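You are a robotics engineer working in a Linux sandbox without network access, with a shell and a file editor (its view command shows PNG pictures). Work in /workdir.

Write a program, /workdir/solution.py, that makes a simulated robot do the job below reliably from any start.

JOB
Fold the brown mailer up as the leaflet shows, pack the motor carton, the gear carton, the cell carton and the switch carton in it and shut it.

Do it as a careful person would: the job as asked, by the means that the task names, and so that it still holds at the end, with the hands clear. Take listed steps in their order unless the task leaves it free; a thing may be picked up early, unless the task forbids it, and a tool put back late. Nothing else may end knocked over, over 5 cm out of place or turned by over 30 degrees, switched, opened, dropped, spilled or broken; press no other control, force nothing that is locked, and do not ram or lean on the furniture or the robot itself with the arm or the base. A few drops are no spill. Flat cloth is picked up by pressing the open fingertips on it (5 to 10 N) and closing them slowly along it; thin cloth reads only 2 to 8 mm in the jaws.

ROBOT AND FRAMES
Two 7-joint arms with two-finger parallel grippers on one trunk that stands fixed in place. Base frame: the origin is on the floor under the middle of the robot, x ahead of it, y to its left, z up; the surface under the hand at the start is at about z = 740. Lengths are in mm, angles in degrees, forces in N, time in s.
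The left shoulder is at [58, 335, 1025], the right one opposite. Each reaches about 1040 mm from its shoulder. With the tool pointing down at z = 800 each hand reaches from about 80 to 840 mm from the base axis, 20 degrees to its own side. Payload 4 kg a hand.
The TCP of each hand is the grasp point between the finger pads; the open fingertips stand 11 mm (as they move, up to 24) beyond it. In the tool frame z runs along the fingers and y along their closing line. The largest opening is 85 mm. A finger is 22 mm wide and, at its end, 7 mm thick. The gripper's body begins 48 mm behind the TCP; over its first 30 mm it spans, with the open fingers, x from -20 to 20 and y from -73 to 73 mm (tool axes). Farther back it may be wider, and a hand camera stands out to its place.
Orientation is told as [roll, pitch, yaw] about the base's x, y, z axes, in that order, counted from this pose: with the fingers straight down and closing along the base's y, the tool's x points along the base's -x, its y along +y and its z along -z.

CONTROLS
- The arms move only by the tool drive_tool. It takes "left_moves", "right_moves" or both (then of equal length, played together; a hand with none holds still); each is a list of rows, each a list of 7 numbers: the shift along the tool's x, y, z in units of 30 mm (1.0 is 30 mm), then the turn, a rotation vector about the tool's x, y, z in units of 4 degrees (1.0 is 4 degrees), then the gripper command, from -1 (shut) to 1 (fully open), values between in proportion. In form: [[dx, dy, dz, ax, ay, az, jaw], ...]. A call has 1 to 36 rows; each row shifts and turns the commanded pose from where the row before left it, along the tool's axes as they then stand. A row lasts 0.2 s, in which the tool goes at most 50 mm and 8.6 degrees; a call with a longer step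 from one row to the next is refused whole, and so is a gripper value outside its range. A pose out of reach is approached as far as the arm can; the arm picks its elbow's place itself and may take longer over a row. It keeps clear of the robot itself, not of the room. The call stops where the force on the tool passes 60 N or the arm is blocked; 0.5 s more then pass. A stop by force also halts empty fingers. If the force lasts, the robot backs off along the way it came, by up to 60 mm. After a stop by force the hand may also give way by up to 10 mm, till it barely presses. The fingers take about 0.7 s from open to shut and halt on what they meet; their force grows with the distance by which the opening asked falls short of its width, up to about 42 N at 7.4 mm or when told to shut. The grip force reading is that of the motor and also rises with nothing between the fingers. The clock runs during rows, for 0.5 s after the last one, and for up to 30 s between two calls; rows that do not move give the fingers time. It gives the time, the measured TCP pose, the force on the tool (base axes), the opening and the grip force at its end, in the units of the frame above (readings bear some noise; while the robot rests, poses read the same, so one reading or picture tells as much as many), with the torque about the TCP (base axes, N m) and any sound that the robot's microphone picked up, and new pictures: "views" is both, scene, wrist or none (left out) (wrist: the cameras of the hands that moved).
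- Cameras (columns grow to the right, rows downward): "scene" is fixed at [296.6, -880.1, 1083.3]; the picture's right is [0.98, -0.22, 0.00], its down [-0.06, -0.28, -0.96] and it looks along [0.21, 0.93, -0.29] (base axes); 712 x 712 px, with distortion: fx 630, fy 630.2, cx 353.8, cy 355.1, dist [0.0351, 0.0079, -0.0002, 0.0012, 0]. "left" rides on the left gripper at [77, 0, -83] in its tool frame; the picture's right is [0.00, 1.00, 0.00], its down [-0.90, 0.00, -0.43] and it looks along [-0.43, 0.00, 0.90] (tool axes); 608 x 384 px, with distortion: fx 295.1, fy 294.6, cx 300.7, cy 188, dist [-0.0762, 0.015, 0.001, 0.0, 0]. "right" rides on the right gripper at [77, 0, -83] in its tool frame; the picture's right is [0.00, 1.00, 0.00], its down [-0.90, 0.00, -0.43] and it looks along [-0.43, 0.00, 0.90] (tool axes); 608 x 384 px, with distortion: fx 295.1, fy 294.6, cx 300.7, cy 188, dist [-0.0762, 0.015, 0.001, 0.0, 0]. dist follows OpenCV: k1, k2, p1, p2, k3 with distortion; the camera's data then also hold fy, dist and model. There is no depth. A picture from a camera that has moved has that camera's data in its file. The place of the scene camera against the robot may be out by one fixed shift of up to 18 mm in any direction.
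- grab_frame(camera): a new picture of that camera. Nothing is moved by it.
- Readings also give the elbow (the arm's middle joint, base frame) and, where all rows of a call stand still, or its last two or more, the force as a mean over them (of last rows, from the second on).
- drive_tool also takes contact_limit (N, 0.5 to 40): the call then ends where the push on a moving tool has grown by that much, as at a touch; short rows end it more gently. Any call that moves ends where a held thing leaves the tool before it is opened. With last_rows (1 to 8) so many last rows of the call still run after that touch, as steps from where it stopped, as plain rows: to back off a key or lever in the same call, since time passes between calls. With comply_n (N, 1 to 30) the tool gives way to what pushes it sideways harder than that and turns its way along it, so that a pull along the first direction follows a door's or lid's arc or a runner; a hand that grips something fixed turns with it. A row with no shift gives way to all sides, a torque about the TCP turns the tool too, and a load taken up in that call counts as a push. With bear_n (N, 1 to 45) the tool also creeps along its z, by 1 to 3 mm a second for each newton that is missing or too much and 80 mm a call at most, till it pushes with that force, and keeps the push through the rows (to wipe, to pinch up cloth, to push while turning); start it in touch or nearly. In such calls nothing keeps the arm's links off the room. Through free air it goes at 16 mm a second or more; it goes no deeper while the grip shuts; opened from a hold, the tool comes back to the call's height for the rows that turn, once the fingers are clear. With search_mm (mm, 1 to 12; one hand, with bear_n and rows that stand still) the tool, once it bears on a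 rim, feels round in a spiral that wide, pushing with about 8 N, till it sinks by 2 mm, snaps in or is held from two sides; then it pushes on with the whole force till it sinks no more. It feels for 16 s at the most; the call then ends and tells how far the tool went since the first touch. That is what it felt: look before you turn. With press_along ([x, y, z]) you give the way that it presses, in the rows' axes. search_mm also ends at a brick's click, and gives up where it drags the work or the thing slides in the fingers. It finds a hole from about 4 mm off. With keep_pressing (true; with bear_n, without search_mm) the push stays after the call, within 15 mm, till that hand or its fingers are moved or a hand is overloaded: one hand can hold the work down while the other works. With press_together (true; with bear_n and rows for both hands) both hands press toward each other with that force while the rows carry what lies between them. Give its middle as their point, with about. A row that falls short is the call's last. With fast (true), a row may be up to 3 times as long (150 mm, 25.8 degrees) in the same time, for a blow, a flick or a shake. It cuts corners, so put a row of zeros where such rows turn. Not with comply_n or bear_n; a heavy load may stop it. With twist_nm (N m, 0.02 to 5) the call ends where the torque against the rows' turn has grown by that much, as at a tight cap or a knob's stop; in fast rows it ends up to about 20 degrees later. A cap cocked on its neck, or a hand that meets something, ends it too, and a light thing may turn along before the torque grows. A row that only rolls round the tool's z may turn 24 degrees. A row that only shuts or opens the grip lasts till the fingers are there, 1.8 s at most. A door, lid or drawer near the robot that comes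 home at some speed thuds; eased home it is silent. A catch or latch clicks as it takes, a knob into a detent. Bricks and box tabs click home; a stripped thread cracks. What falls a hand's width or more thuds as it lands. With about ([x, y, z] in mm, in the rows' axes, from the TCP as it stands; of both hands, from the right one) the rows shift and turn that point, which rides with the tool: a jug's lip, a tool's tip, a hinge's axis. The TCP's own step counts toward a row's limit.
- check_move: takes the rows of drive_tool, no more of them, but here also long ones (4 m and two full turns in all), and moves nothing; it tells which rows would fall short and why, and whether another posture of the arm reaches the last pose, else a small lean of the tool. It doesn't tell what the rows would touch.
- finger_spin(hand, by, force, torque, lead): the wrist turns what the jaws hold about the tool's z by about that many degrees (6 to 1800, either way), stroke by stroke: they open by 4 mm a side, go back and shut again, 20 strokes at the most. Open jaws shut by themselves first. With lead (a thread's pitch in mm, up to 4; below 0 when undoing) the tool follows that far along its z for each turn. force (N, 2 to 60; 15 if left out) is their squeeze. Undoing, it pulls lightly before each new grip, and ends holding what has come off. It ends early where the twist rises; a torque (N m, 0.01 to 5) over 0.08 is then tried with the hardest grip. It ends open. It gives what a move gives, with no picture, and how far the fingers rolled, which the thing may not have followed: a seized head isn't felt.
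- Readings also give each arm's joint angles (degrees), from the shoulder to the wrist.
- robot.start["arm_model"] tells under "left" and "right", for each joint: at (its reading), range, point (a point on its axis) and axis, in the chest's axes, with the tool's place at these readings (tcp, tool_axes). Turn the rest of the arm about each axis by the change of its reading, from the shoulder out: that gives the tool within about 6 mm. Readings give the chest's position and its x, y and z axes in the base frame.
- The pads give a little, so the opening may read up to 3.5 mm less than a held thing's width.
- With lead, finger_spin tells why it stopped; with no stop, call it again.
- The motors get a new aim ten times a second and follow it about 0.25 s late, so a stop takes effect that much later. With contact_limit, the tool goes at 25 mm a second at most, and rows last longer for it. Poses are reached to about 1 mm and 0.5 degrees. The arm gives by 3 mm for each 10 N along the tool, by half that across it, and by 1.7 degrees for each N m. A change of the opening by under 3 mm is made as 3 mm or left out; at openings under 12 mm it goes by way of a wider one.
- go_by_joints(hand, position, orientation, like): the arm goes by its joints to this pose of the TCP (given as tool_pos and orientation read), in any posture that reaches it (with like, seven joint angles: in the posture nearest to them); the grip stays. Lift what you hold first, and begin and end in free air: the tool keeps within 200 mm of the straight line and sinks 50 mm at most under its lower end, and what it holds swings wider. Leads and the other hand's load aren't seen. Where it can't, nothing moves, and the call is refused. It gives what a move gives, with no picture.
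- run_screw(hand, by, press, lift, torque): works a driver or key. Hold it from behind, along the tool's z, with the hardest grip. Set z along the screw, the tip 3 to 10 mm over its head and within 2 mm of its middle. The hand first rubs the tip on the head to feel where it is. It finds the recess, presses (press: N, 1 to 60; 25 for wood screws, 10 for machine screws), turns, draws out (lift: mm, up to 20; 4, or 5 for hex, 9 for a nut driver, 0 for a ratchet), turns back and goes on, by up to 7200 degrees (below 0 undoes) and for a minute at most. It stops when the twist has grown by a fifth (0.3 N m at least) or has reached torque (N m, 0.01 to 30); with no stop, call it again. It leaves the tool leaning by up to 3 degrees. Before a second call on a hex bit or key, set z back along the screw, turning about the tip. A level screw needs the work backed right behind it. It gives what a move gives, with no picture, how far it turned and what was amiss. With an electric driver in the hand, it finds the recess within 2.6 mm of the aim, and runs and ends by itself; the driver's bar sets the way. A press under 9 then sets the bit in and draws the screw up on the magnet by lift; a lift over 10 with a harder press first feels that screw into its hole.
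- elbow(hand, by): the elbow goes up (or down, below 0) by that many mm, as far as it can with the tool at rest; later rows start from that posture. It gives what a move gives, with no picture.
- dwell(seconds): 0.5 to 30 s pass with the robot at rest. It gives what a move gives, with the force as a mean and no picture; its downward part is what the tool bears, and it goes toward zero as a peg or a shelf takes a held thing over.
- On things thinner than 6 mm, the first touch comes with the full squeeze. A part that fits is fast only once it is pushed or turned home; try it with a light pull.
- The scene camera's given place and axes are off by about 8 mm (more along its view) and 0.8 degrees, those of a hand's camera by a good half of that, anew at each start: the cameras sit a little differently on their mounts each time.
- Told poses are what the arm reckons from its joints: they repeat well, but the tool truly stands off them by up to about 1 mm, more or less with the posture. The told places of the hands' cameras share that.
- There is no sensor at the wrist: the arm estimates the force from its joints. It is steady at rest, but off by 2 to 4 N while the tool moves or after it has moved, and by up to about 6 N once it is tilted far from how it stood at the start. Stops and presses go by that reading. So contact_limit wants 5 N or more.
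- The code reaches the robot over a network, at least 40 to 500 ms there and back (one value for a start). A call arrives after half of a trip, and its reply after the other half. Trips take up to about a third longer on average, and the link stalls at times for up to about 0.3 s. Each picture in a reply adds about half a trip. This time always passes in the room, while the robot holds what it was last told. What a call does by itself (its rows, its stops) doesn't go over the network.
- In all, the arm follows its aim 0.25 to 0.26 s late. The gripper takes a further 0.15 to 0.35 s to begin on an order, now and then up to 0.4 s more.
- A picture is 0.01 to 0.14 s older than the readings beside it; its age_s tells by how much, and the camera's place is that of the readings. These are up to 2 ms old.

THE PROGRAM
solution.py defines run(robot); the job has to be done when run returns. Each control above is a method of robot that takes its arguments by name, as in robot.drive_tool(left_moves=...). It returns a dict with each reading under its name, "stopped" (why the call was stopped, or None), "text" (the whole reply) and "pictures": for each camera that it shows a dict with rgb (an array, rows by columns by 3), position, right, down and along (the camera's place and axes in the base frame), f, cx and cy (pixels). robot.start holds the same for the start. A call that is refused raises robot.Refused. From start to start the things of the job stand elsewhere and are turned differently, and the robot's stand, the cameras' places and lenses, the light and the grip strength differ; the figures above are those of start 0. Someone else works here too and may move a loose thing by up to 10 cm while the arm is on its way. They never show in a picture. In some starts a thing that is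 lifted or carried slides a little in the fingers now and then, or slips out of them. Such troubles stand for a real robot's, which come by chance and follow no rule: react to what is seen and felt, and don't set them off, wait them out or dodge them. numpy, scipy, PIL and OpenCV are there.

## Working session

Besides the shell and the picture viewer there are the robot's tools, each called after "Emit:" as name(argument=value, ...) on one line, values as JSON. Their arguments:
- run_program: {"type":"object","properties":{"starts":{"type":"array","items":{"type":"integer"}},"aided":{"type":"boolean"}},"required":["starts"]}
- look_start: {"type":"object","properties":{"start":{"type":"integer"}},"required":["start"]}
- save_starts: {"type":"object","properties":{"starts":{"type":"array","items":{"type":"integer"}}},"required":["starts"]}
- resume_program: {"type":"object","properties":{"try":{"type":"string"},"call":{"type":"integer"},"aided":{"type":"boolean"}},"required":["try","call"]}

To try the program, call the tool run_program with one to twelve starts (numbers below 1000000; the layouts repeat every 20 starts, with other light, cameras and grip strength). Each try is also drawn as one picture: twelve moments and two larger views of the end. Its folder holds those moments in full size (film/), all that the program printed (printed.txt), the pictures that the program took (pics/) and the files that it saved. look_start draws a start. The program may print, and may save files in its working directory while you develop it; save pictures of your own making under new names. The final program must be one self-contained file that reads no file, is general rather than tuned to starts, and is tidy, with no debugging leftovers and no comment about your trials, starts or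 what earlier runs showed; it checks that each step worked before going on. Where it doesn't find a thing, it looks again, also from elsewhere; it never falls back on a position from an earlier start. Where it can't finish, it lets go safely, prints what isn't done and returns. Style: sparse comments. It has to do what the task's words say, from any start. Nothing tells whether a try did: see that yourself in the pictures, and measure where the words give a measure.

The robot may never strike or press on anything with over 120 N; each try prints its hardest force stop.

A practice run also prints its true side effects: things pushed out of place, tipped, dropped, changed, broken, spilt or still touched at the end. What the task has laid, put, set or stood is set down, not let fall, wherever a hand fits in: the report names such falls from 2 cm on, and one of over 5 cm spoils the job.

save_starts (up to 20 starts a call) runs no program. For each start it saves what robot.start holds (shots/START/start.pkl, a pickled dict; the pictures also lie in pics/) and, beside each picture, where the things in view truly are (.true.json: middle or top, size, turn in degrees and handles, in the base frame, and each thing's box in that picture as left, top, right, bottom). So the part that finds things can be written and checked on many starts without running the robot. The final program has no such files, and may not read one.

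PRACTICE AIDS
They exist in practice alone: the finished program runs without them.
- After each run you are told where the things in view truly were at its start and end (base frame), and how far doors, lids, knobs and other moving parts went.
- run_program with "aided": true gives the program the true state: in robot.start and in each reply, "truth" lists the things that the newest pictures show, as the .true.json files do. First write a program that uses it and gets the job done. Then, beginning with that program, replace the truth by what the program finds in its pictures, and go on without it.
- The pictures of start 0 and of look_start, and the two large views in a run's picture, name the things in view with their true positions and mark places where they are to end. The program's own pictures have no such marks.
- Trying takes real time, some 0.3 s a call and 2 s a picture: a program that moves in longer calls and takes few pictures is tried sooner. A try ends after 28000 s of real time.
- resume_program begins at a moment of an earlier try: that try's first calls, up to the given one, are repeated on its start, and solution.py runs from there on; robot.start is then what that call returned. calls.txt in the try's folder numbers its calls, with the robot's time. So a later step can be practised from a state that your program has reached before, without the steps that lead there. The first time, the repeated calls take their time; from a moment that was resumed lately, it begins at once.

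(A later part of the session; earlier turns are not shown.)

```bash
cd /workdir && cat st.py
```

```text
# Poses and looks

HINGE, LID, TUCK = A(0, 56.5, 1.4), A(0, 56.5, 59.6), A(0, 56.5, 169.3)
FRONT, BACK = ('wall', -1), ('wall', 1)


def ray(a):
    return A(0, -cs(a)[0], cs(a)[1])


def slope(a):
    return ray(90 - a)


def wall_tool(h, phi, lean=0):
    """Fingers along a front wall that stands at phi, camera to the middle."""
    return rx(90 - phi) @ ry(h * lean) @ axes((0, 0, -1), (-h, 0, 0))


def side_tool(h, tilt, ahead=0):
    """Camera to the front, wrist leaning to the hand's own side and swung to the front."""
    return rz(-h * ahead) @ ry(h * tilt) @ axes((0, 0, -1), (0, -1, 0))


def parked(h):
    return A(310 * h, -20, 320), wall_tool(h, 90), 0


def park(b, *hands):
    for h in hands:
        b.swing(h, b.home, parked(h))


def lookout(R, aim, far=400):
    return A(*aim) - R @ A(77 - 0.23 * far, 0, 0.97 * far - 83), R, 0


def side_views(b, F, hands=HAND, far=400):
    """Parked hands lean in for a picture each of what lies at F."""
    E = Frame(*F.o[:2], -90)
    b.go({h: E(lookout(wall_tool(h, 90, 30), (20 * h, 10, 30), far)) for h in hands})
    views = [b.view(h) for h in hands]
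    b.go({h: b.home(parked(h)) for h in hands})
    return views


def front_views(b, F):
    for h in HAND:
        b.swing(h, Frame(*F.o[:2], -90), lookout(side_tool(h, 0), (120 * h, 0, 0), 430), 6)
    views = [b.view(h) for h in HAND]
    park(b, *HAND)
    return views


def look(b, m):
    if not (m.see(side_views(b, m.F)) or m.see(front_views(b, b.home)) or m.see(side_views(b, b.home, far=480))):
        raise Failed('the mailer is not found in the shape it should have')


def seek(b, names):
    """Rough frames of these cartons."""
    found = {}
    for u, v in ((0, 0), (0, 130), (0, -110), (-170, 0), (60, 0)):
        b.go({h: b.home(shifted(parked(h), u * h, v, 0)) for h in HAND})
        for view in [b.view(h) for h in HAND]:
            for name in names:
                C, misfit = find_carton(view, name)
                if misfit < found.get(name, (None, 3))[1]:
                    found[name] = C, misfit
        if len(found) == len(names):
            b.go({h: b.home(parked(h)) for h in HAND})
            return {name: C for name, (C, _) in found.items()}
    raise Failed('not found: the carton of the ' + ', '.join(set(names) - set(found)))


def survey(b):
    """Chooses the place of work between the trays, finds the blank, and learns the cameras' errors from it."""
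    park(b, *HAND)
    cartons = seek(b, CARTONS)
    ys = sorted(C.o[1] for C in cartons.values())
    middle = sum(max(zip(ys, ys[1:]), key=np.diff)) / 2
    b.home = Frame(490, np.clip(np.clip(middle, -45, 75), middle - 45, middle + 45), -90)
    m = Mailer(b.home)
    for _ in range(3):
        views = side_views(b, m.F) + front_views(b, m.F)
        m.F = b.home
        m.search(views, 260, 180)
        if m.fit(views, calibrate=True) > 0.7:
            return m, cartons
        m.F = b.home
        for error in b.camera_error.values():
            error[:] = 0
    raise Failed('the blank is not found')


def press(b, F, h, P, *drag, force=25):
    b.go(h, F(shifted(P, 0, 0, 40), P))
    b.go(h, WAIT * 2 + F(*[shifted(P, u, v, 0) for u, v in drag]) + WAIT,
         bear_n=force, press_along=(-P[1][2]).tolist(), keep_pressing=True)


def on_front(h, phi, w=0, u=58, lean=10):
    return tip(A(h * u, -56.5, 1.4) + 26 * ray(phi), wall_tool(h, phi, lean), w)


def hold_front(b, F, h, phi, *where):
    P = on_front(h, phi, 45 if phi == 90 else 60, *where)
    b.swing(h, F, backed(P, 110), -5)
    b.go(h, F(backed(P, 55)))
    b.go(h, F(P, on_front(h, phi, 0, *where)) + WAIT * 3, v=20)
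    b.check_grip(h, 'the front wall', 1.5, 5)


def leave_front(b, F, h, phi, *where):
    P = on_front(h, phi, 30 if phi == 90 else 50, *where)
    clear = tip((140 * h, -75, 150), wall_tool(h, 90), 30)
    b.go(h, F(on_front(h, phi, 0, *where), P) + WAIT * 2 + F(backed(P, 50), backed(P, 70), clear))


# Front and back wall

def on_arc(h, a, phi, sink=0, w=0):
    """Holding the front wall at phi while the floor stands at a about the back crease."""
    return shifted(on_front(h, phi, w, lean=0), *(A(0, 113, 0) + (113 - sink) * ray(a)))


def presser(h, back):
    return tip((30 * h, 98, 9), ry(20 * h) @ rx(-back) @ axes((0, 0, -1), (0, 1, 0)))


def lift_front(b, m, h):
    """The other hand bears on the back wall. Hand h lifts the front edge by friction till the floor stays up,
    then gets a finger under it and pinches the front wall."""
    def edge(a, r, z=0):
        return tip(HINGE + A(h * 32, 0, z) + r * ray(a), wall_tool(h, 85), 60, (0, -1, 0))

    def under(a, r, w):
        return tip(HINGE + A(h * 58, 0, 0) + r * ray(a) - 29 * ray(80), wall_tool(h, 80), w, (0, -1, 0))

    B = presser(-h, 4)
    for _ in range(3):
        F = m.F
        b.go({h: F(edge(0, 178, 130)), -h: F(shifted(B, -45 * h, 0, 120))})
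        if not m.see([b.view(g) for g in HAND]):
            raise Failed('the blank is no longer under the hands')
        if m.F.near(F, 8, 3):
            break
    F = m.F
    b.go({h: F(edge(0, 178, 30)), -h: F(shifted(B, 0, 0, 40))})
    press(b, F, -h, B, (0, -6))
    m.expect({FRONT: 25, BACK: 0})
    b.go(h, F(edge(0, 178, 5), edge(0, 178, -3.2)) + WAIT + F(edge(0, 163, -3.2)) + WAIT, v=9)
    b.go(h, F(*[edge(a, 163 + a / 40, -1) for a in (2, 6, 12, 20, 30, 40, 50, 60, 70, 78)]), v=31)
    b.go(h, F(edge(76, 195), edge(55, 215), shifted(under(22, 196, 85), 0, 0, 50), under(22, 196, 85)))
    b.go(h, F(under(30, 170, 85), under(40, 169, 70), under(50, 169, 48), under(58, 169, 30), under(64, 169, 16),
              on_arc(h, 62, 77)) + WAIT * 3, v=10)
    b.check_grip(h, 'the front wall', 1.5, 5)
    b.go(h, F(on_arc(h, 48, 72), on_arc(h, 32, 68)), v=25)
    b.go(-h, b.by(-h, 0, 0, 30) + b.by(-h, 0, 0, 100) + b.home(shifted(parked(-h), 0, 0, -60)))


def crease_walls(b, m):
    """Carries the blank by its front wall, folds the floor over the back crease and lays it down at home."""
    h = 1 if m.F.yaw > -118 else -1
    lift_front(b, m, h)
    yaw, B, held = -90 - 35 * h, presser(-h, 20), on_arc(h, 32, 68)
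    x, y, _ = A(np.clip(m.F.place((0, 60, 0))[0] - 20, 400, 450), b.home.o[1], 0) - rz(yaw) @ A(0, 45, 0)
    G = Frame(x, y, yaw)

    def arc(*rows):
        return [on_arc(h, *row) for row in rows]

    b.go(h, [E(shifted(held, 0, 0, 40))[0] for E in m.F.toward(G, 7)] + G(held), v=30, turn=6)
    m.F = G
    b.check_grip(h, 'the front wall', 1.5, 5)
    b.go(-h, G(shifted(presser(-h, 0), -60 * h, 0, 120)))
    press(b, G, -h, B)
    b.go(h, G(*arc((48, 72), (60, 76), (70, 80, 1), (78, 86, 2), (86, 92, 4), (93, 96, 6))))
    b.go(-h, b.by(-h, 0, 0, 18) + G(shifted(B, 0, 12, 40), shifted(presser(-h, 0), -110 * h, 20, 170)), v=30)
    b.go(h, G(*arc((102, 100, 6), (112, 105, 6), (122, 110, 5), (131, 115, 3), (139, 119, 1), (146, 122))))
    m.expect({FRONT: 65, BACK: 72, 'lid': 0})
    park(b, -h)
    b.wait(2)
    b.go(h, G(*arc((130, 112), (115, 100, -2), (100, 90, -4), (85, 84, -4), (70, 80, -2), (55, 78), (40, 78), (25, 80))))
    b.go(h, [E(on_arc(h, 25, 80, -8))[0] for E in G.toward(b.home, 5, (0, 0, 0))]
         + b.home(*arc((25, 80), (12, 84), (0, 90), (0, 108))), v=30, turn=6)
    m.F = b.home
    b.check_grip(h, 'the front wall', 1.5, 5)
    b.wait(4)
    leave_front(b, b.home, h, 76)
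    park(b, h)


# Ears and side walls

def ear_path(h, e):
    way = []
    for t in np.linspace(0, 145, 9):
        c, s = cs(t)
        n, R = A(h * s, e * c, 0), side_tool(h, 45, 8 + 17 * t / 145 if e > 0 else 0)
        reach = max(-n @ R @ (x, y, z) for x in (-11, 11) for y, z in ((-7, 0), (7, 0), (-13, -6), (13, -6)))
        way.append(tip(A(85 * h, 56.5 * e, 24) + 36 * A(h * c, -e * s, 0) + (1.4 + reach) * n, R))
    return way


def fold_ears(b, F, h):
    P, Q = ear_path(h, 1), ear_path(h, -1)
    b.swing(h, F, shifted(P[0], 70 * h, 10, 130), 6)
    b.go(h, F(shifted(P[0], 55 * h, 16, 20), shifted(P[0], 35 * h, 16, 0), shifted(P[0], 0, 14, 0)))
    b.go(h, F(*P) + WAIT * 3, v=15)
    b.go(h, F(shifted(P[-1], 25 * h, -5, 10), shifted(P[-1], 75 * h, -25, 45),
              shifted(Q[0], 35 * h, -14, 45), shifted(Q[0], 0, -12, 0)))
    b.go(h, F(*Q) + WAIT * 3, v=15)
    b.go(h, F(shifted(Q[-1], 25 * h, 5, 10), shifted(Q[-1], 75 * h, 5, 50), shifted(Q[-1], 130 * h, 20, 105)))


def under_side(h, *rows):
    return [tip((h * u, 0, z), side_tool(h, tilt), w, (-h, 0, 0)) for u, z, tilt, w in rows]


def crease_side(b, m, h):
    """Hand h folds its side's ears in, gets under the side while the other lifts the box, and creases it."""
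    F, where = m.F, (16, 15)
    hold = on_front(-h, 80, 0, *where)
    hold_front(b, F, -h, 76, *where)
    b.go(-h, F(on_front(-h, 93, 0, *where)))
    m.expect({('ear', 1, h): 75, ('ear', -1, h): 80})
    fold_ears(b, F, h)
    m.expect({('outer', h): 42})
    lifted = shifted(turned(hold, ry(-5 * h), (0, 0, 0)), 0, 0, 42)
    b.go({-h: F(hold, lifted), h: F(*under_side(h, (232, 130, 42, 0)))})
    b.go(h, F(*under_side(h, (228, 32, 42, 0), (222, 21, 42, 0), (192, 18, 45, 0))))
    b.go({-h: F(shifted(hold, 0, 0, 20), shifted(hold, 0, 0, -1)),
          h: F(*under_side(h, (188, 24, 47, 0), (174, 36, 51, 0)))}, v=8)
    b.go(h, F(*under_side(h, (152, 57, 55, 0), (130, 70, 56, 0), (106, 74, 58, 0), (81, 72, 59, 0))) + WAIT * 18, v=12)
    b.go(h, F(*under_side(h, (130, 68, 56, 0), (165, 52, 55, 0), (215, 57, 50, 0), (235, 140, 45, 0))))
    leave_front(b, F, -h, 76, *where)
    park(b, *HAND)


def on_side(h, u=85, z=22, w=0):
    return tip((h * u, 10, z), axes((0, *cs(-55)), (0, 1, 0)), w)


def leave_side(b, F, h, P):
    b.go(h, F(P) + WAIT * 2 + F(shifted(P, 0, -25, 75), shifted(P, 70 * h, -50, 130)))


def square(b, F, h):
    """Hand h drags the back wall upright by its ear and bears on both ears; the other clamps the far ears' tips."""
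    hold_front(b, F, -h, 76)
    b.go(-h, F(on_front(-h, 90)))
    P = tip((92 * h, 21, 66), wall_tool(h, 90, 6), 64)
    b.swing(h, F, shifted(P, 40 * h, -20, 100), -5)
    b.go(h, F(shifted(P, 0, -8, 40)))
    press(b, F, h, P, (-4 * h, -8), (-7 * h, -17), (-7 * h, -27), (-7 * h, -23), force=14)
    b.go(h, WAIT * 5, bear_n=20, press_along=(-P[1][2]).tolist(), keep_pressing=True)
    P = on_front(-h, 90, 50)
    b.go(-h, F(P) + WAIT * 2 + F(shifted(backed(P, 45), 0, -10, 0), shifted(backed(P, 80), -60 * h, -20, 30)))
    P = on_side(-h, 88, w=34)
    b.swing(-h, F, shifted(P, -30 * h, -50, 130), -5)
    b.go(-h, F(shifted(P, 0, -25, 70), P))
    b.go(-h, F(on_side(-h, w=20), on_side(-h)) + WAIT * 3, v=5)
    b.go(h, b.by(h, 0, 0, 20) + b.by(h, *F.M @ (60 * h, -30, 100)))
    b.check_grip(-h, 'the pair of ears', 1.5, 7)


def roll(b, m, h):
    """Raises the outer wall, rolls the inner one over the ears between the open jaws, and snaps its tabs home."""
    def over(tilt, w, u=92, z=30):
        return tip((h * u, 0, z), side_tool(h, tilt), w, (h, 0, 0))

    def deep(z, tilt, w):
        return tip(A(h * 90, 0, z + 36) + 36 * side_tool(h, tilt)[:, 2], side_tool(h, tilt), w, (h, 0, 0))

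    F, z = m.F, np.clip(122 * cs(m.angles['outer', h])[1] - 20, 18, 40)
    m.expect({('outer', h): 90, ('top', h): 86, ('inner', h): 94})
    b.swing(h, F, under_side(h, (228, 150, 45, 0))[0], 6)
    b.go(h, F(*under_side(h, (228, z + 20, 46, 0), (212, z + 2, 46, 0), (186, z, 47, 0), (174, 38, 51, 0))))
    b.go(h, F(*under_side(h, (152, 57, 55, 0), (130, 72, 56, 22), (110, 80, 58, 42), (88, 82, 59, 50))) + WAIT, v=10)
    b.go(h, F(over(58, 50), over(47, 50), over(38, 46), over(30, 42), over(22, 37), over(12, 33)) + WAIT * 5
         + F(over(2, 27), over(-2, 31, 91, 14)), v=10, turn=4)
    b.go(h, F(deep(15, 1, 23), deep(17, 2, 15)) + WAIT * 2, v=2)
    clicks = b.clicks
    b.go(h, F(deep(16, -5, 15), deep(15, -8, 15), deep(14, -11, 15), deep(13, -14, 15), deep(12, -16, 15)), turn=0.8)
    for z, tilt in ((12, -16), (10, -12), (8, -10), (13, -18), (9, -12)):
        if b.clicks < clicks + 2:
            b.go(h, F(deep(z, tilt, 15)) + WAIT * 10, turn=0.8)
    P = tip((h * 84.7, 0, 16), side_tool(h, 0), 40)
    b.go(h, F(deep(12, -10, 30), P, shifted(P, 0, 0, 65)))
    P = tip((h * 84.7, 0, 67), side_tool(h, 0))
    b.go(h, F(shifted(P, 0, 0, 15)) + WAIT * 2)
    press(b, F, h, P, force=20)
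    b.go(h, F(shifted(P, 0, 0, 20), shifted(P, 90 * h, -30, 110)))


def lock_first(b, m, h):
    F = m.F
    square(b, F, h)
    m.expect({FRONT: 89, BACK: 89, ('ear', 1, h): 90, ('ear', -1, h): 90})
    roll(b, m, h)
    leave_side(b, F, -h, on_side(-h, 87, w=28))
    park(b, *HAND)


def lock_second(b, m, h):
    F, P = m.F, on_side(-h, 84.7, 17, 45)
    b.swing(-h, F, shifted(P, -30 * h, -50, 120), -5)
    b.go(-h, F(shifted(P, 0, -25, 60), P, on_side(-h, 84.7, 17)) + WAIT * 2, v=20)
    b.check_grip(-h, 'the finished side', 7, 12)
    m.expect({('ear', 1, h): 90, ('ear', -1, h): 90})
    roll(b, m, h)
    leave_side(b, F, -h, on_side(-h, 84.7, 17, 40))
    park(b, *HAND)


# Cartons

SLOTS = dict(motor=(-22, 21, -32), gear=(22, 24, 32), cell=(0, -27, 0), switch=(0, 22, 0))  # set down at, pushed by


def grip_frame(C, F, h, across):
    """Of the carton's two frames in which the jaws close along x, the one that suits the arm and clears the lid."""
    shoulder = A(58, -335 * h, C.o[2])
    radial = np.degrees(np.arctan2(*(C.o - shoulder)[1::-1])) - 90
    least = (h * (radial - C.yaw - 90 * across) + 10) % 180 - 10

    def rated(turn):
        K = Frame(*C.o[:2], radial - h * turn, C.o[2])
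        reach = np.linalg.norm(K.place((0, -106 * across, 0)) - shoulder)
        u, v, _ = F.local(K.place((0, -120, 0)))
        return max(abs(reach - 490) - 150, 0) + max(abs(turn - 112) - 97, 0) / 4 + 300 * (abs(u) < 160 and -85 < v < 105), K

    return min(rated(least), rated(least + 180), key=lambda pair: pair[0])[1]


def pack(b, m, name, C):
    h, across = 1 if C.o[1] < b.home.o[1] else -1, name != 'cell'
    (u, v, push), w, R = SLOTS[name], CARTONS[name][across], rx(20 * across) @ side_tool(h, 0)

    def grasp(x, y, z, opening=0):
        return shifted(tip((0, 2 * across, 7 + across), R, w), x, y, z, w=opening)

    K = grip_frame(C, m.F, h, across)
    b.swing(h, K, grasp(0, 0, 120), 6)
    for z in (120, 40, 40, 40):
        b.go(h, K(grasp(0, 0, z, w + 26)))
        C, misfit = find_carton(b.view(h), name)
        if misfit > 3:
            raise Failed(f'the {name} carton is no longer under the hand')
        K, before = Frame(*C.o[:2], K.yaw + (C.yaw + 90 * across - K.yaw + 90) % 180 - 90, C.o[2]), K
        if z < 100 and K.near(before, 5, 5):
            break
    b.go(h, K(grasp(0, 0, 35, w + 26)))
    if not b.go(h, K(grasp(0, 0, 0, w + 26)), contact_limit=10):
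        raise Failed(f'the fingers touched something at the {name} carton')
    b.go(h, K(grasp(0, 0, 0)) + WAIT * 4)
    b.check_grip(h, f'the {name} carton', w - 4, w + 3)
    side = Frame(*m.F.place((280 * h, -10, 0))[:2], m.F.yaw - 20 * h)
    b.go(h, K(grasp(0, 0, 45)) + [E(grasp(0, 0, 45))[0] for E in K.toward(side, 5, (0, 0, 0))], v=35)
    b.check_grip(h, f'the {name} carton', w - 4, w + 3)
    b.view(h)
    if not m.see(side_views(b, m.F, [-h])):
        raise Failed('the box is not found')
    F = m.F
    b.go(h, F(grasp(200 * h, -10, 85), grasp(u, -10, 85), grasp(u, v, 75)), v=35)
    b.check_grip(h, f'the {name} carton', w - 4, w + 3)
    b.view(h)
    b.go(h, F(grasp(u, v, 2)), contact_limit=10)
    if F.local(b.measured(h)[0] - grasp(0, 0, 0)[0] @ F.M.T)[2] > 10:
        raise Failed(f'the {name} carton does not go down')
    b.go(h, F(grasp(u, v, 2.5, w + 5)) + WAIT * 4 + F(grasp(u, v, 26, w + 5)), v=12)
    if push:
        def behind(gap, z):
            return tip((u - np.sign(push) * (w / 2 + 13 + gap), v + 2, z), R)

        b.go(h, F(behind(5, 42)) + WAIT * 2 + F(behind(5, 11)), v=15)
        b.go(h, F(behind(-abs(push), 11), behind(3 - abs(push), 14)), v=7)
    b.go(h, b.by(h, 0, 0, 40) + F(grasp(u / 2, 0, 125)))
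    b.view(h)
    b.go(h, side(grasp(0, 0, 150)))
    park(b, h)


# Lid

def on_wing(h, a, w=0):
    return turned(tip((106 * h, 56.5, 128), wall_tool(h, 90, 25), w), rz(-h * a), (77.2 * h, 56.5, 0))


def take_wing(b, F, h):
    P = on_wing(h, 0, 50)
    b.swing(h, F, shifted(backed(P, 100), 0, -10, 0), -5)
    b.go(h, F(backed(P, 60), P, on_wing(h, 0)) + WAIT * 3, v=20)
    b.check_grip(h, 'the wing', 1.5, 5)


def crease_tuck(b, m):
    def bent(a, w=0):
        return turned(shifted(P, 0, 0, 0, w=w), rx(a), TUCK)

    F, P = m.F, tip((48, 56.5, 194), wall_tool(1, 90, 86) @ rz(180))
    b.swing(1, F, shifted(backed(P, 90), 0, 0, 20), -5)
    b.go(1, F(backed(P, 55, 50), backed(P, 0, 50), P) + WAIT * 3, v=20)
    b.check_grip(1, 'the tuck flap', 1.5, 5)
    m.expect({'tuck': 30})
    b.go(1, F(*[bent(a) for a in range(15, 91, 15)]) + WAIT * 5, turn=6)
    Q = bent(40, 30)
    b.go(1, F(bent(65), bent(42), Q) + WAIT * 2 + F(backed(Q, 60), shifted(backed(Q, 100), 0, 20, 30)), turn=6)


def crease_flaps(b, m):
    """Bends the tuck flap while the front wall is held, then each wing while the other one is held."""
    F = m.F
    hold_front(b, F, -1, 90)
    crease_tuck(b, m)
    take_wing(b, F, 1)
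    leave_front(b, F, -1, 90)
    take_wing(b, F, -1)
    for h in HAND:
        m.expect({('wing', h): 60})
        b.go(h, F(*[on_wing(h, a) for a in range(15, 121, 15)]) + WAIT * 7, turn=6)
        b.go(h, F(*[on_wing(h, a) for a in (100, 80, 60)]))
    for h in HAND:
        P = on_wing(h, 60, 26)
        b.go(h, F(P) + WAIT * 2 + F(backed(P, 60), shifted(backed(P, 70), 90 * h, 20, 10)), v=25)
    park(b, *HAND)


def astride(h, lid, out, r, off=0):
    """Open jaws over the edge between the lid and a wing: the inner fingertip bears on the lid, r from its crease."""
    lead = min(45, 82 - lid)
    p = LID + r * slope(lid) + (1.4 + 11 * cs(lead)[1] + off) * slope(lid - 90) + A(h * (52.6 + out), 0, 0)
    return tip(p, rx(lid + lead - 90) @ side_tool(h, 42) @ rz(180), 35, (-h, 0, 0))


def wings_in(b, m):
    """Both hands squeeze the wings in at their roots and lower the lid till the side walls hold them."""
    def both(*rows):
        return {h: F(*[astride(h, *row) for row in rows]) for h in HAND}

    F = m.F
    for h in HAND:
        b.swing(h, F, shifted(astride(h, 15, 70, 100, 50), 0, 0, 50), 6)
    b.go(both((0, 50, 100, 12), (0, 16, 100, 4)))
    b.go(both((0, 8, 99, 2), (0, -6, 98, 1), (0, -6, 95)), v=4)
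    m.expect({'lid': 46, ('wing', 1): 88, ('wing', -1): 88})
    b.go(both((10, -6, 94), (20, -6, 94), (33, -6, 94), (42, -6, 93), (50, -5, 91), (60, -1, 91), (70, 1, 92)), v=8)
    b.wait(6)
    b.go(both((66, 3, 94), (55, 6, 94), (45, 10, 94), (45, 70, 94, 50)), v=12)
    b.go({h: b.by(h, *F.M @ (60 * h, 0, 60)) for h in HAND})
    park(b, *HAND)


def tuck_in(b, m):
    """The left hand backs the box; the right one curls the tuck flap behind the front wall and presses the lid home."""
    def fork(lid, tuck, r, tilt):
        p = LID + 109.7 * slope(lid) + r * slope(lid + tuck) + 1.4 * slope(lid + tuck - 90)
        return tip(p, wall_tool(1, 90 - tilt) @ rz(180), 45, (0, -1, 0))

    F, B, P = m.F, tip((0, 65.5, 42), rx(-20) @ wall_tool(-1, 90, 25) @ rz(180)), fork(50, 25, 34, 5)
    b.swing(-1, F, shifted(B, -40, 30, 110), 6)
    b.go(-1, F(shifted(B, 0, 22, 40), shifted(B, 0, 15, 0), B), v=25)
    b.swing(1, F, shifted(P, 0, 0, 80), -5)
    b.go(1, F(shifted(P, 0, 0, 30)))
    m.expect({'lid': 89, 'tuck': 91})
    b.go(1, F(*[fork(*row) for row in ((52, 30, 34, 5), (54, 45, 33, 5), (54, 60, 33, 6), (54, 80, 32, 8), (54, 100, 31, 10),
                                       (54, 116, 30, 12), (59, 116, 28, 12), (64, 116, 26, 12), (68, 112, 23, 12),
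                                       (73, 105, 19, 12))]), v=6)
    b.go(1, b.by(1, *F.M @ (0, -10, 10)) + b.by(1, 0, 0, 60))
    P = tip((0, -35, 58), wall_tool(1, 90) @ rz(180))
    b.go(1, F(shifted(P, 0, 0, 75), shifted(P, 0, 0, 45)) + WAIT * 2)
    b.go(1, F(P), contact_limit=20)
    b.wait(4)
    b.go({1: b.by(1, 0, 0, 60) + b.by(1, *F.M @ (120, 0, 130)), -1: F(shifted(B, 0, 15, 0), shifted(B, -90, 30, 130))})
    park(b, *HAND)


# The job

def withdraw(b):
    """Lets go with both hands and parks them."""
    b.sync(HAND)
    b.go({h: b.by(h, 0, 0, 0, w=min(b.width(h) + 20, 85)) + WAIT * 3 + [backed(b.pose[h], 50, min(b.width(h) + 20, 85))]
          for h in HAND}, v=20)
    b.go({h: b.by(h, 0, 0, max(TABLE + 260 - b.pose[h][0][2], 0)) for h in HAND})
    park(b, *HAND)


def step(b, m, what, action, *arguments, done, tries=2):
    """Repeats an action till the look after it shows it done."""
    for _ in range(tries):
        try:
            action(b, m, *arguments)
        except Failed as why:
            print(f'{what}: {why}')
            withdraw(b)
        look(b, m)
        if done(m.angles):
            return
    raise Failed(what)


def run(robot):
    b = Bot(robot)
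    try:
        m, cartons = survey(b)
        step(b, m, 'raising the front and back walls', crease_walls, done=lambda a: a[FRONT] > 40 and a[BACK] > 55)
        for h in (-1, 1):
            step(b, m, 'folding the ears and a side', crease_side, h, done=lambda a: a['outer', h] > 30)
        for h, lock in ((1, lock_first), (-1, lock_second)):
            step(b, m, 'locking a side', lock, h, done=lambda a: a['outer', h] > 83)
            m.expect({('outer', h): 90, ('top', h): 86, ('inner', h): 94, FRONT: 89.5, BACK: 89.5,
                      ('ear', 1, h): 90, ('ear', -1, h): 90}, loose=False)
        for name in CARTONS:
            step(b, m, f'packing the {name} carton', pack, name, cartons[name], done=lambda a: True)
        step(b, m, 'bending the flaps', crease_flaps, done=lambda a: min(a['wing', 1], a['wing', -1]) > 40)
        step(b, m, 'putting the wings in', wings_in, done=lambda a: a['lid'] > 35)
        step(b, m, 'shutting the lid', tuck_in, done=lambda a: a['lid'] > 83)
    except Failed as why:
        print('Not done:', why)
```

```bash
cd /workdir && cat vis.py && cat dev.py && cat mk.sh res.sh
```

```text
# Sight. A shape is a list of convex solids, each given by its corners.

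CARTONS = dict(motor=(58, 36, 22), gear=(48, 36, 20), cell=(56, 32, 18), switch=(52, 34, 18))
COLOURS = dict(motor=(50, 1.0), gear=(128, 0.3), cell=(217, 0.44), switch=(5, 0.62))  # hue, strength
EAR = (85, 58.5), (139, 58.5), (139, 98), (112, 112), (85, 113)
WING = (77.2, 117), (100, 131), (115, 148), (127, 168), (127, 203), (77.2, 220)


def panel(outline, *folds):
    X = np.array([(u, v, z) for u, v in outline for z in (0, 2.8)], float)
    for R, u, v in folds:
        X = (X - (u, v, 1.4)) @ R.T + (u, v, 1.4)
    return X


def mirrored(*half):
    return [*half, *[(-u, v) for u, v in half]]


def panels(a):
    """The mailer's shape for these angles of its creases. Wall 1 is the back one, wall -1 the front one."""
    wall = {e: (rx(e * a['wall', e]), 0, e * 56.5) for e in (1, -1)}
    lid = (rx(a['lid']), 0, 114.7), wall[1]
    shape = [panel(mirrored((88.2, -56.5), (88.2, 56.5))),
             panel(mirrored((77.2, 114.7), (77.2, 224.4)), *lid),
             panel(mirrored((73, 224.4), (73, 258), (68, 270), (56, 275.5)), (rx(a['tuck']), 0, 224.4), *lid)]
    shape += [panel(mirrored((85, e * 56.5), (85, e * 114.1 + 0.6)), wall[e]) for e in wall]
    for h in HAND:
        shape.append(panel([(h * u, v) for u, v in WING], (ry(-h * a['wing', h]), h * 77.2, 0), *lid))
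        shape += [panel([(h * u, e * v) for u, v in EAR], (ry(-h * a['ear', e, h]), h * 85, 0), wall[e]) for e in wall]
        folds = []
        for crease, *ends in (('outer', (88.2, 58), (146.2, 58)), ('top', (146.2, 55.5), (153.1, 55.5)),
                              ('inner', (153.1, 55.5), (210, 52))):
            folds.insert(0, (ry(-h * a[crease, h]), h * ends[0][0], 0))
            shape.append(panel([(h * u, e * v) for u, v in ends for e in wall], *folds))
    return shape


def block(length, width, height):
    return np.array([(u, v, z) for u in (-length / 2, length / 2) for v in (-width / 2, width / 2) for z in (0, height)])


class View:
    """A hand camera's picture. Its error holds what the camera's told place (mm) and axes (degrees) are out by."""

    def __init__(self, picture, error, hands):
        self.picture, self.error, self.rgb = picture, error, picture['rgb']
        self.place = A(*picture['position'])
        self.axes = np.c_[picture['right'], picture['down'], picture['along']]
        self.free = np.ones(self.rgb.shape[:2], np.uint8)
        for p, R, w in hands:
            balls = [(0, s * (w / 2 + y), z, r) for s in (1, -1) for y, z, r in ((6, 13, 16), (8, -6, 20), (16, -32, 28), (25, -55, 32))]
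            for *q, r in balls + [(80, 0, -92, 38)] + [(0, 0, z, 55) for z in range(-90, -340, -40)]:
                if self.scale(p + R @ q) * picture['f'] > r + 5:
                    middle = np.clip(self.project(p + R @ q), -5000, 5000).astype(int)
                    cv2.circle(self.free, middle.tolist(), int(r / self.scale(p + R @ q)), 0, -1)
        logs = np.log(cv2.GaussianBlur(self.rgb.astype(np.float32), (0, 0), 0.7) + 10)
        tint = logs - logs.mean(2, keepdims=True)
        plain = tint[self.free > 0]
        self.tint = tint - np.median(plain[np.ptp(plain, axis=1) <= np.percentile(np.ptp(plain, axis=1), 60)], axis=0)
        self.brown = np.clip((self.tint[..., 0] - self.tint[..., 2]) / 0.6, 0, 1)

    def scale(self, X):
        """Millimetres to a pixel at these points."""
        return (X - self.place) @ self.axes[:, 2] / self.picture['f']

    def project(self, X):
        d = ((X - self.place) @ self.axes - self.error[:3]) @ Rot.from_rotvec(self.error[3:], degrees=True).as_matrix()
        x, y = (d[..., k] / np.maximum(d[..., 2], 5) for k in (0, 1))
        P, r = self.picture, np.minimum(x * x + y * y, 3)
        k1, k2, p1, p2, k3 = P['dist']
        s = 1 + r * (k1 + r * (k2 + r * k3))
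        return np.stack([P['f'] * (x * s + 2 * p1 * x * y + p2 * (r + 2 * x * x)) + P['cx'],
                         P['fy'] * (y * s + 2 * p2 * x * y + p1 * (r + 2 * y * y)) + P['cy']], -1)

    def on_plane(self, pixel, z):
        start = self.place + self.axes[:, 2] * 100
        return np.r_[least_squares(lambda xy: self.project(np.r_[xy, z]) - pixel, self.shadow(start, z)).x, z]

    def shadow(self, X, z=TABLE):
        """Where the lines of sight through points meet a level plane."""
        d = X - self.place
        return self.place[:2] + d[..., :2] * (z - self.place[2]) / np.minimum(d[..., 2:], -10)

    def sample(self, image, q):
        q = np.clip(q, -1000, 3000).astype(np.float32)
        return cv2.remap(image, q[..., 0], q[..., 1], cv2.INTER_LINEAR)

    def cover(self, F, shape):
        """The picture's pixels that the shape would fill."""
        mask = np.zeros_like(self.free)
        for X in shape:
            corners = np.clip(self.project(F.place(X)), -3000, 3000) * 8
            cv2.fillConvexPoly(mask, cv2.convexHull(corners.astype(np.int32)), 1, shift=3)
        return mask

    def edges(self, F, shape, reach):
        """Points on the shape's outline (as weights of its corners), the card's edges next to them, their normals,
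        and how many points were in sight."""
        corners, first, rows = F.place(np.vstack(shape)), 0, []
        for X in shape:
            hull = first + cv2.convexHull(self.shadow(F.place(X)).astype(np.float32), returnPoints=False)[:, 0]
            first += len(X)
            for i, j in zip(hull, np.roll(hull, -1)):
                n = int(np.linalg.norm(corners[i] - corners[j]) / 5)
                rows += [(i, j, (k + 0.5) / n) for k in range(n)]
        i, j, t = (np.array(column) for column in zip(*rows))
        weights = np.eye(first)[i] * (1 - t[:, None]) + np.eye(first)[j] * t[:, None]
        q = self.project(weights @ corners)
        normal = (self.project(weights @ corners + 0.02 * (corners[j] - corners[i])) - q)[:, ::-1] * (-1, 1)
        normal /= np.linalg.norm(normal, axis=1, keepdims=True) + 1e-9
        seen = self.sample(self.free * (1 - self.cover(F, shape)) * 255, (q + 3 * normal)[None])[0] > 250
        seen &= self.sample(self.free, (q - 4 * normal)[None])[0] > 0
        t = np.arange(-reach - 2.5, reach + 2.6, 0.25)
        profile = self.sample(self.brown, q[:, None] + t[:, None] * normal[:, None])
        fall = cv2.filter2D(profile, -1, np.r_[np.ones(10), 0, -np.ones(10)][None] / 10)[:, 10:-10]
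        best = fall.argmax(1)
        found = seen & (fall.max(1) > 0.35) & (best > 0) & (best < fall.shape[1] - 1)
        return weights[found], (q + t[best + 10, None] * normal)[found], normal[found], seen.sum()


class Mailer:
    """What is known of the mailer: its frame, the angles of its creases, and which of them are loose."""

    def __init__(self, F):
        self.F, self.angles, self.loose = F, defaultdict(float), []

    def expect(self, angles, loose=True):
        self.angles.update(angles)
        self.loose = [key for key in self.loose if key not in angles] + list(angles) * loose

    def search(self, views, reach, turn, cell=5):
        """Takes the frame within reach in which the shape best covers the brown of the pictures."""
        F, shape, half, span = self.F, panels(self.angles), 75, int(reach / cell)
        grid = np.arange(-half - span, half + span + 1) * cell
        X = np.stack(np.broadcast_arrays(F.o[0] + grid, F.o[1] + grid[:, None], TABLE), -1)
        maps, best = [view.sample((view.brown - 0.6) * view.free, view.project(X)) for view in views], -np.inf
        for yaw in F.yaw + np.arange(-turn, turn + 1, 4):
            score = 0
            for view, brown in zip(views, maps):
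                mask = np.zeros((2 * half + 1,) * 2, np.float32)
                for Y in shape:
                    corners = (view.shadow(Frame(*F.o[:2], yaw).place(Y)) - F.o[:2]) / cell + half
                    cv2.fillConvexPoly(mask, cv2.convexHull((corners * 8).astype(np.int32)), 1, shift=3)
                score = score + cv2.matchTemplate(brown, 2 * mask - cv2.dilate(mask, np.ones((11, 11))), cv2.TM_CCORR)
            _, top, _, at = cv2.minMaxLoc(score)
            if top > best:
                best, self.F = top, Frame(*F.o[:2] + (A(*at) - span) * cell, yaw)

    def bend(self, views):
        """Turns one loose crease after the other to where the shape best covers the brown."""
        gains = [(view.brown - 0.5) * view.free for view in views]

        def score(key, by):
            angles = self.angles.copy()
            angles[key] += by
            shape = panels(angles)
            return sum(gain[view.cover(self.F, shape) > 0].sum() for view, gain in zip(views, gains)) - 3 * abs(by)

        for turns in ((0, -80, -60, -45, -30, -20, -10, 10, 20, 35), (0, -10, -5, 5, 10)):
            for key in self.loose:
                self.angles[key] += max((by for by in turns if -20 < self.angles[key] + by < 125 or not by),
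                                        key=lambda by: score(key, by))

    def fit(self, views, calibrate=False):
        """Draws the shape's outline onto the card's edges; gives the share of it that agrees."""
        errors, n = list({id(view.error): view.error for view in views}.values()) * calibrate, 4 + len(self.loose)
        spread = np.r_[30, 30, 10, 1, [6] * len(self.loose), [4, 4, 4, 0.5, 0.5, 0.5] * len(errors)]
        prior = np.r_[self.F.o[:2], self.F.yaw, 0, [self.angles[key] for key in self.loose], np.zeros(6 * len(errors))]
        x = np.concatenate([prior[:n], *errors])

        def gaps(x):
            self.F = Frame(*x[:3])
            self.angles.update(zip(self.loose, x[4:n]))
            for k, error in enumerate(errors):
                error[:] = x[n + 6 * k:][:6]
            corners = self.F.place(np.vstack(panels(self.angles)))
            return np.concatenate([((view.project(weights @ corners) - q) * normal).sum(1) + x[3]
                                   for view, (weights, q, normal, _) in zip(views, found)])

        for reach in (12, 8, 4, 3):
            found = [view.edges(self.F, panels(self.angles), reach) for view in views]
            x = least_squares(lambda x: np.r_[np.arcsinh(gaps(x) * 3 / reach) * reach / 3, (x - prior) / spread],
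                              x, x_scale=spread, max_nfev=8).x
            off = np.abs(gaps(x))
        corners = self.F.place(np.vstack(panels(self.angles)))
        scale = np.concatenate([view.scale(row[0] @ corners) for view, row in zip(views, found)])
        return ((off < 1.5) | (off * scale < 2.2)).sum() / max(sum(row[-1] for row in found), 40)

    def see(self, views):
        """Finds the mailer near where it was, or else farther off. False if the pictures don't bear it out."""
        F, angles = self.F, self.angles.copy()
        for reach in (0, 140):
            if reach:
                self.search(views, reach, 40)
            self.bend(views)
            if self.fit(views) > 0.6:
                return True
            self.F, self.angles = F, angles.copy()
        return False


def blobs(view, name):
    """Convex outlines of the patches that have a carton's colour."""
    hue, strength = COLOURS[name]
    r, g, b = np.moveaxis(view.tint, -1, 0)
    colour = (r - (g + b) / 2 + 0.866j * (g - b)) * np.exp(-1j * np.radians(hue))
    for level in (0.25, 0.38, 0.52, 0.65):
        mask = (colour.real - 0.8 * np.abs(colour.imag) > level * strength) & (np.abs(np.angle(colour)) < (0.33 if hue < 90 else 0.6))
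        mask = cv2.morphologyEx(mask.astype(np.uint8), cv2.MORPH_CLOSE, np.ones((3, 3)))
        for contour in cv2.findContours(mask, cv2.RETR_EXTERNAL, cv2.CHAIN_APPROX_SIMPLE)[0]:
            hull = cv2.convexHull(contour)[:, 0]
            if cv2.contourArea(hull) > 150:
                yield hull


def find_carton(view, name, size=None, foot=TABLE + 4):
    """The frame (x along its length) and the misfit in mm of the patch that looks most like the carton."""
    ways, corners = np.array([cs(a) for a in range(0, 360, 15)]), block(*size or CARTONS[name])
    best = None, np.inf
    for hull in blobs(view, name):
        middle = view.on_plane(hull.mean(0), foot + 10)
        scale = view.scale(middle)
        if not 600 < cv2.contourArea(hull) * scale ** 2 < 7000:
            continue
        extent = (hull @ ways.T).max(0)
        gaps = lambda x: ((view.project(Frame(*x[:3], foot).place(corners)) @ ways.T).max(0) - extent + x[3]) * scale
        start = min(([*middle[:2], yaw, 0] for yaw in range(0, 180, 15)), key=lambda x: np.var(gaps(x)))
        x = least_squares(gaps, start, loss='soft_l1', max_nfev=15).x
        misfit = np.sqrt(np.mean(gaps(x) ** 2)) + max(abs(x[3]) - 1.5, 0) * scale
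        if misfit < best[1]:
            best = Frame(*x[:3], foot), misfit
    return best


# ---- dev only ----
import pickle, sys, time
np.set_printoptions(precision=1, suppress=True, linewidth=200)
USE_TRUTH, TRIES, STOP_AFTER = True, 1, None
_print = print
def print(*a):
    with open('dev.txt', 'a') as f: _print(*a, file=f)
    if not str(a[0]).startswith((' ', '#')) or str(a[0]).startswith('  p'): _print(*a)
T, DEV = {}, dict(calls=0, n=0, stage='survey', fresh=set())
NAMES = {FRONT: 'front wall', BACK: 'back wall', 'lid': 'lid', 'tuck': 'tuck flap'}
for _h, _s in HAND.items():
    NAMES.update({('wing', _h): _s + ' lid wing', ('ear', 1, _h): _s + ' back ear', ('ear', -1, _h): _s + ' front ear', ('outer', _h): _s + ' outer wall', ('top', _h): _s + ' wall top', ('inner', _h): _s + ' inner wall'})
def short(k): return ''.join(w[0] for w in NAMES[k].split())
def things(r):
    t = r.get('truth')
    return {x['name'].replace('brown mailer ', ''): x for x in (t['things'] if isinstance(t, dict) else t or [])}
def where():
    f = sys._getframe(2)
    while f.f_code.co_name in ('call', 'send', 'go', '_ngo', 'swing', 'view', '_view', 'wait', 'press', '<listcomp>', 'park', 'side_views'): f = f.f_back
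    return '%s:%d' % (f.f_code.co_name, f.f_lineno)
_call, _oview, _see, _fit, _step, _find = Bot.call, Bot.view, Mailer.see, Mailer.fit, step, find_carton
def _ncall(b, control, **k):
    DEV['calls'] += 1; DEV['b'] = b
    b.last = {k_: v for k_, v in b.last.items() if k_ != 'truth'}
    r = _call(b, control, **k); T.update(things(r))
    heard = re.findall('heard.*', r['text'])
    if heard: print('  SOUND', DEV['calls'], where(), heard)
    if r['stopped'] and 'left the tool' not in r['stopped']: print('  STOP', DEV['calls'], where(), r['stopped'][:80])
    if control != 'grab_frame': DEV.setdefault('log', []).append((DEV['calls'], where(), r['clock'], r['stopped'], {h: (b.measured(h)[0], b.pose[h][0], r[HAND[h] + '_ft_force'], b.width(h), r[HAND[h] + '_joint angles'], r[HAND[h] + '_elbow']) for h in HAND}))
    return r
Bot.call = _ncall
def _view(b, h):
    v = _oview(b, h); DEV['n'] += 1; v.truth = things(b.last); v.name = 'v%03d' % DEV['n']
    pickle.dump(dict(picture={k: x for k, x in v.picture.items() if k != 'rgb'}, h=h, hands=[(*b.measured(g), b.width(g)) for g in HAND], truth=v.truth, stage=DEV['stage'], at=where(), call=DEV['calls'], error=v.error.copy()), open(v.name + '.pkl', 'wb'))
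    cv2.imwrite(v.name + '.png', v.rgb[..., ::-1])
    return v
Bot.view = _view
def _nfit(m, views, calibrate=False):
    DEV['agree'] = _fit(m, views, calibrate)
    if calibrate: report(m, views, None)
    return DEV['agree']
Mailer.fit = _nfit
def report(m, views, before):
    t = {k: x for v in views for k, x in v.truth.items()}; M = t.get('brown mailer'); out = ''
    pickle.dump(dict(views=[v.name for v in views], before=before, stage=DEV['stage']), open('s%s.pkl' % views[0].name[1:], 'wb'))
    if M:
        yaw = m.F.yaw + (M['yaw'] - m.F.yaw + 180) % 360 - 180
        out = 'err %s %.1f tilt %s' % (m.F.o[:2] - M['centre'][:2], m.F.yaw - yaw, M.get('tilt'))
    print(' ', views[0].name, '%.0f %.0f %.1f' % (*m.F.o[:2], m.F.yaw), 'ag %.2f' % DEV['agree'], out, ' '.join('%s=%.0f' % (short(k), m.angles[k]) + ('/%.0f' % t[NAMES[k]]['now'] if NAMES[k] in t else '') for k in m.loose))
    if M and USE_TRUTH and (DEV['agree'] < 0.6 or not m.F.near(Frame(*M['centre'][:2], yaw), 2.5, 1.5)):
        print('   (truth used)'); m.F = Frame(*M['centre'][:2], yaw)
    if M and USE_TRUTH and before:
        m.angles.update({k: t[NAMES[k]]['now'] for k in m.loose if NAMES[k] in t}); return True
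def _nsee(m, views):
    before = (m.F.o, m.F.yaw, dict(m.angles), list(m.loose))
    ok = _see(m, views)
    return report(m, views, before) or ok
Mailer.see = _nsee
def find_carton(view, name, *a, **k):
    C, misfit = _find(view, name, *a, **k); t = getattr(view, 'truth', {}).get(name + ' carton')
    if C and (misfit < 3 or t) and DEV['stage'] != 'survey':
        print(' ', view.name, name, C.o[:2].round(), 'mf %.1f' % misfit, *([C.o[:2] - t['centre'][:2], round((C.yaw - t['yaw'] + 90) % 180 - 90)] if t else []))
    return C, misfit
class Enough(Exception): pass
def step(b, m, what, action, *arguments, done, tries=2):
    DEV['k'] = DEV.get('k', 0) + 1
    if DEV['k'] < RESUME.get('k', 0): return
    if DEV['k'] == RESUME.get('k'):
        m.F, m.angles, m.loose = Frame(*RESUME['F']), defaultdict(float, RESUME['angles']), RESUME['loose']
    DEV['stage'] = action.__name__ + ''.join(str(a) for a in arguments[:1])
    pickle.dump(dict(k=DEV['k'], call=DEV['calls'], clock=b.last['clock'], hand=b.last['right_tool_pos'], F=(*map(float, m.F.o[:2]), float(m.F.yaw)), angles={k: float(v) for k, v in m.angles.items()}, loose=m.loose, home=float(b.home.o[1]), errors={h: e.tolist() for h, e in b.camera_error.items()},
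                     cartons={k: (*map(float, C.o[:2]), float(C.yaw), 744) for k, C in DEV['cartons'].items()}, arm={k: b.robot.start[k] for k in ('arm_model', 'chest position')}), open('state%02d.pkl' % DEV['k'], 'wb'))
    print('#%d' % DEV['k'], DEV['stage'], 'call', DEV['calls'], 't', b.last['clock'])
    _step(b, m, what, action, *arguments, done=done, tries=TRIES or tries)
    if action.__name__ == 'pack' and T: print('  ', *['%s %s %d' % (k, m.F.local(T[k + ' carton']['centre']).round(), T[k + ' carton']['yaw']) for k in CARTONS if k + ' carton' in T and np.abs(m.F.local(T[k + ' carton']['centre'])).max() < 150])
    if DEV['k'] == STOP_AFTER: raise Enough
_survey, _run, RESUME = survey, run, {}
def survey(b):
    if RESUME:
        b.home = Frame(490, RESUME['home'], -90); DEV['calls'] = RESUME['call']; DEV['n'] = 500
        for h in HAND: b.camera_error[h][:] = RESUME['errors'][h]
        out = Mailer(Frame(*RESUME['F'])), {k: Frame(*v) for k, v in RESUME['cartons'].items()}
    else:
        out = _survey(b); print('  home', b.home.o[1].round(), *b.camera_error.values())
    DEV['cartons'] = out[1]
    return out
PEEK, RESUMES, _go = (), [], Bot.go
def peek(b, tag='', cameras=('scene', 'left', 'right')):
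    t = {}
    for c in cameras:
        r = b.call('grab_frame', camera=c); t.update(things(r)); DEV['p'] = DEV.get('p', 0) + (c == cameras[0])
        cv2.imwrite('p%02d%s.png' % (DEV['p'], c[0]), r['pictures'][c]['rgb'][..., ::-1])
    M = t.get('brown mailer', {})
    print('  p%02d' % DEV['p'], tag, *['%s=%.0f' % (short(k), t[n]['now']) for k, n in NAMES.items() if n in t and abs(t[n]['now']) > 4], M.get('centre'), M.get('yaw'), M.get('tilt') or '',
          *['%s w%.1f F%s' % (HAND[h][0], b.width(h), np.round(b.last[HAND[h] + '_ft_force']).astype(int)) for h in HAND])
def _ngo(b, *a, **k):
    r = _go(b, *a, **k); f = sys._getframe(1)
    if f.f_code.co_name in PEEK: peek(b, '%s:%d' % (f.f_code.co_name, f.f_lineno))
    return r
Bot.go = _ngo
def run(robot):
    if RESUMES: RESUME.update(min(RESUMES, key=lambda s: abs(s['clock'] - robot.start['clock']) + np.linalg.norm(s['hand'] - robot.start['right_tool_pos'])))
    for k, v in RESUME.get('arm', {}).items(): robot.start.setdefault(k, v)
    try: _run(robot)
    except Enough: pass
    finally:
        print('end t', DEV['b'].last['clock'], 'calls', DEV['calls'], 'clicks', DEV['b'].clicks); pickle.dump(DEV['log'], open('log.pkl', 'wb'))
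#!/bin/bash
# mk.sh [python statements appended to the dev build]   |   mk.sh final
cd /workdir
if [ "$1" = final ]; then cat core.py vis.py st.py > solution.py; else cat core.py vis.py st.py dev.py > solution.py; for s in "$@"; do echo "$s" >> solution.py; done; fi
python3 -m py_compile solution.py
#!/bin/bash
# res.sh "RUNDIR:K RUNDIR:K ..." [statements] : build that resumes at step K of those runs; prints the call numbers
cd /workdir; L=$1; shift
S=$(python3 -c "
import pickle,sys
out=[]
for a in '$L'.split():
    d,k=a.split(':'); s=pickle.load(open('runs/%s/state%02d.pkl'%(d,int(k)),'rb'))
    if 'clock' not in s:
        r=[x for x in pickle.load(open('runs/%s/log.pkl'%d,'rb')) if x[0]==s['call']][0]; s['clock']=r[2]; s['hand']=r[4][1][0]
    s['hand']=[float(x) for x in s['hand']]; out.append(s); print(d,'call',s['call'],file=sys.stderr)
print('RESUMES =',out); print('for _s in RESUMES: _s[\"hand\"] = A(*_s[\"hand\"])')")
./mk.sh "$S" "$@"
```

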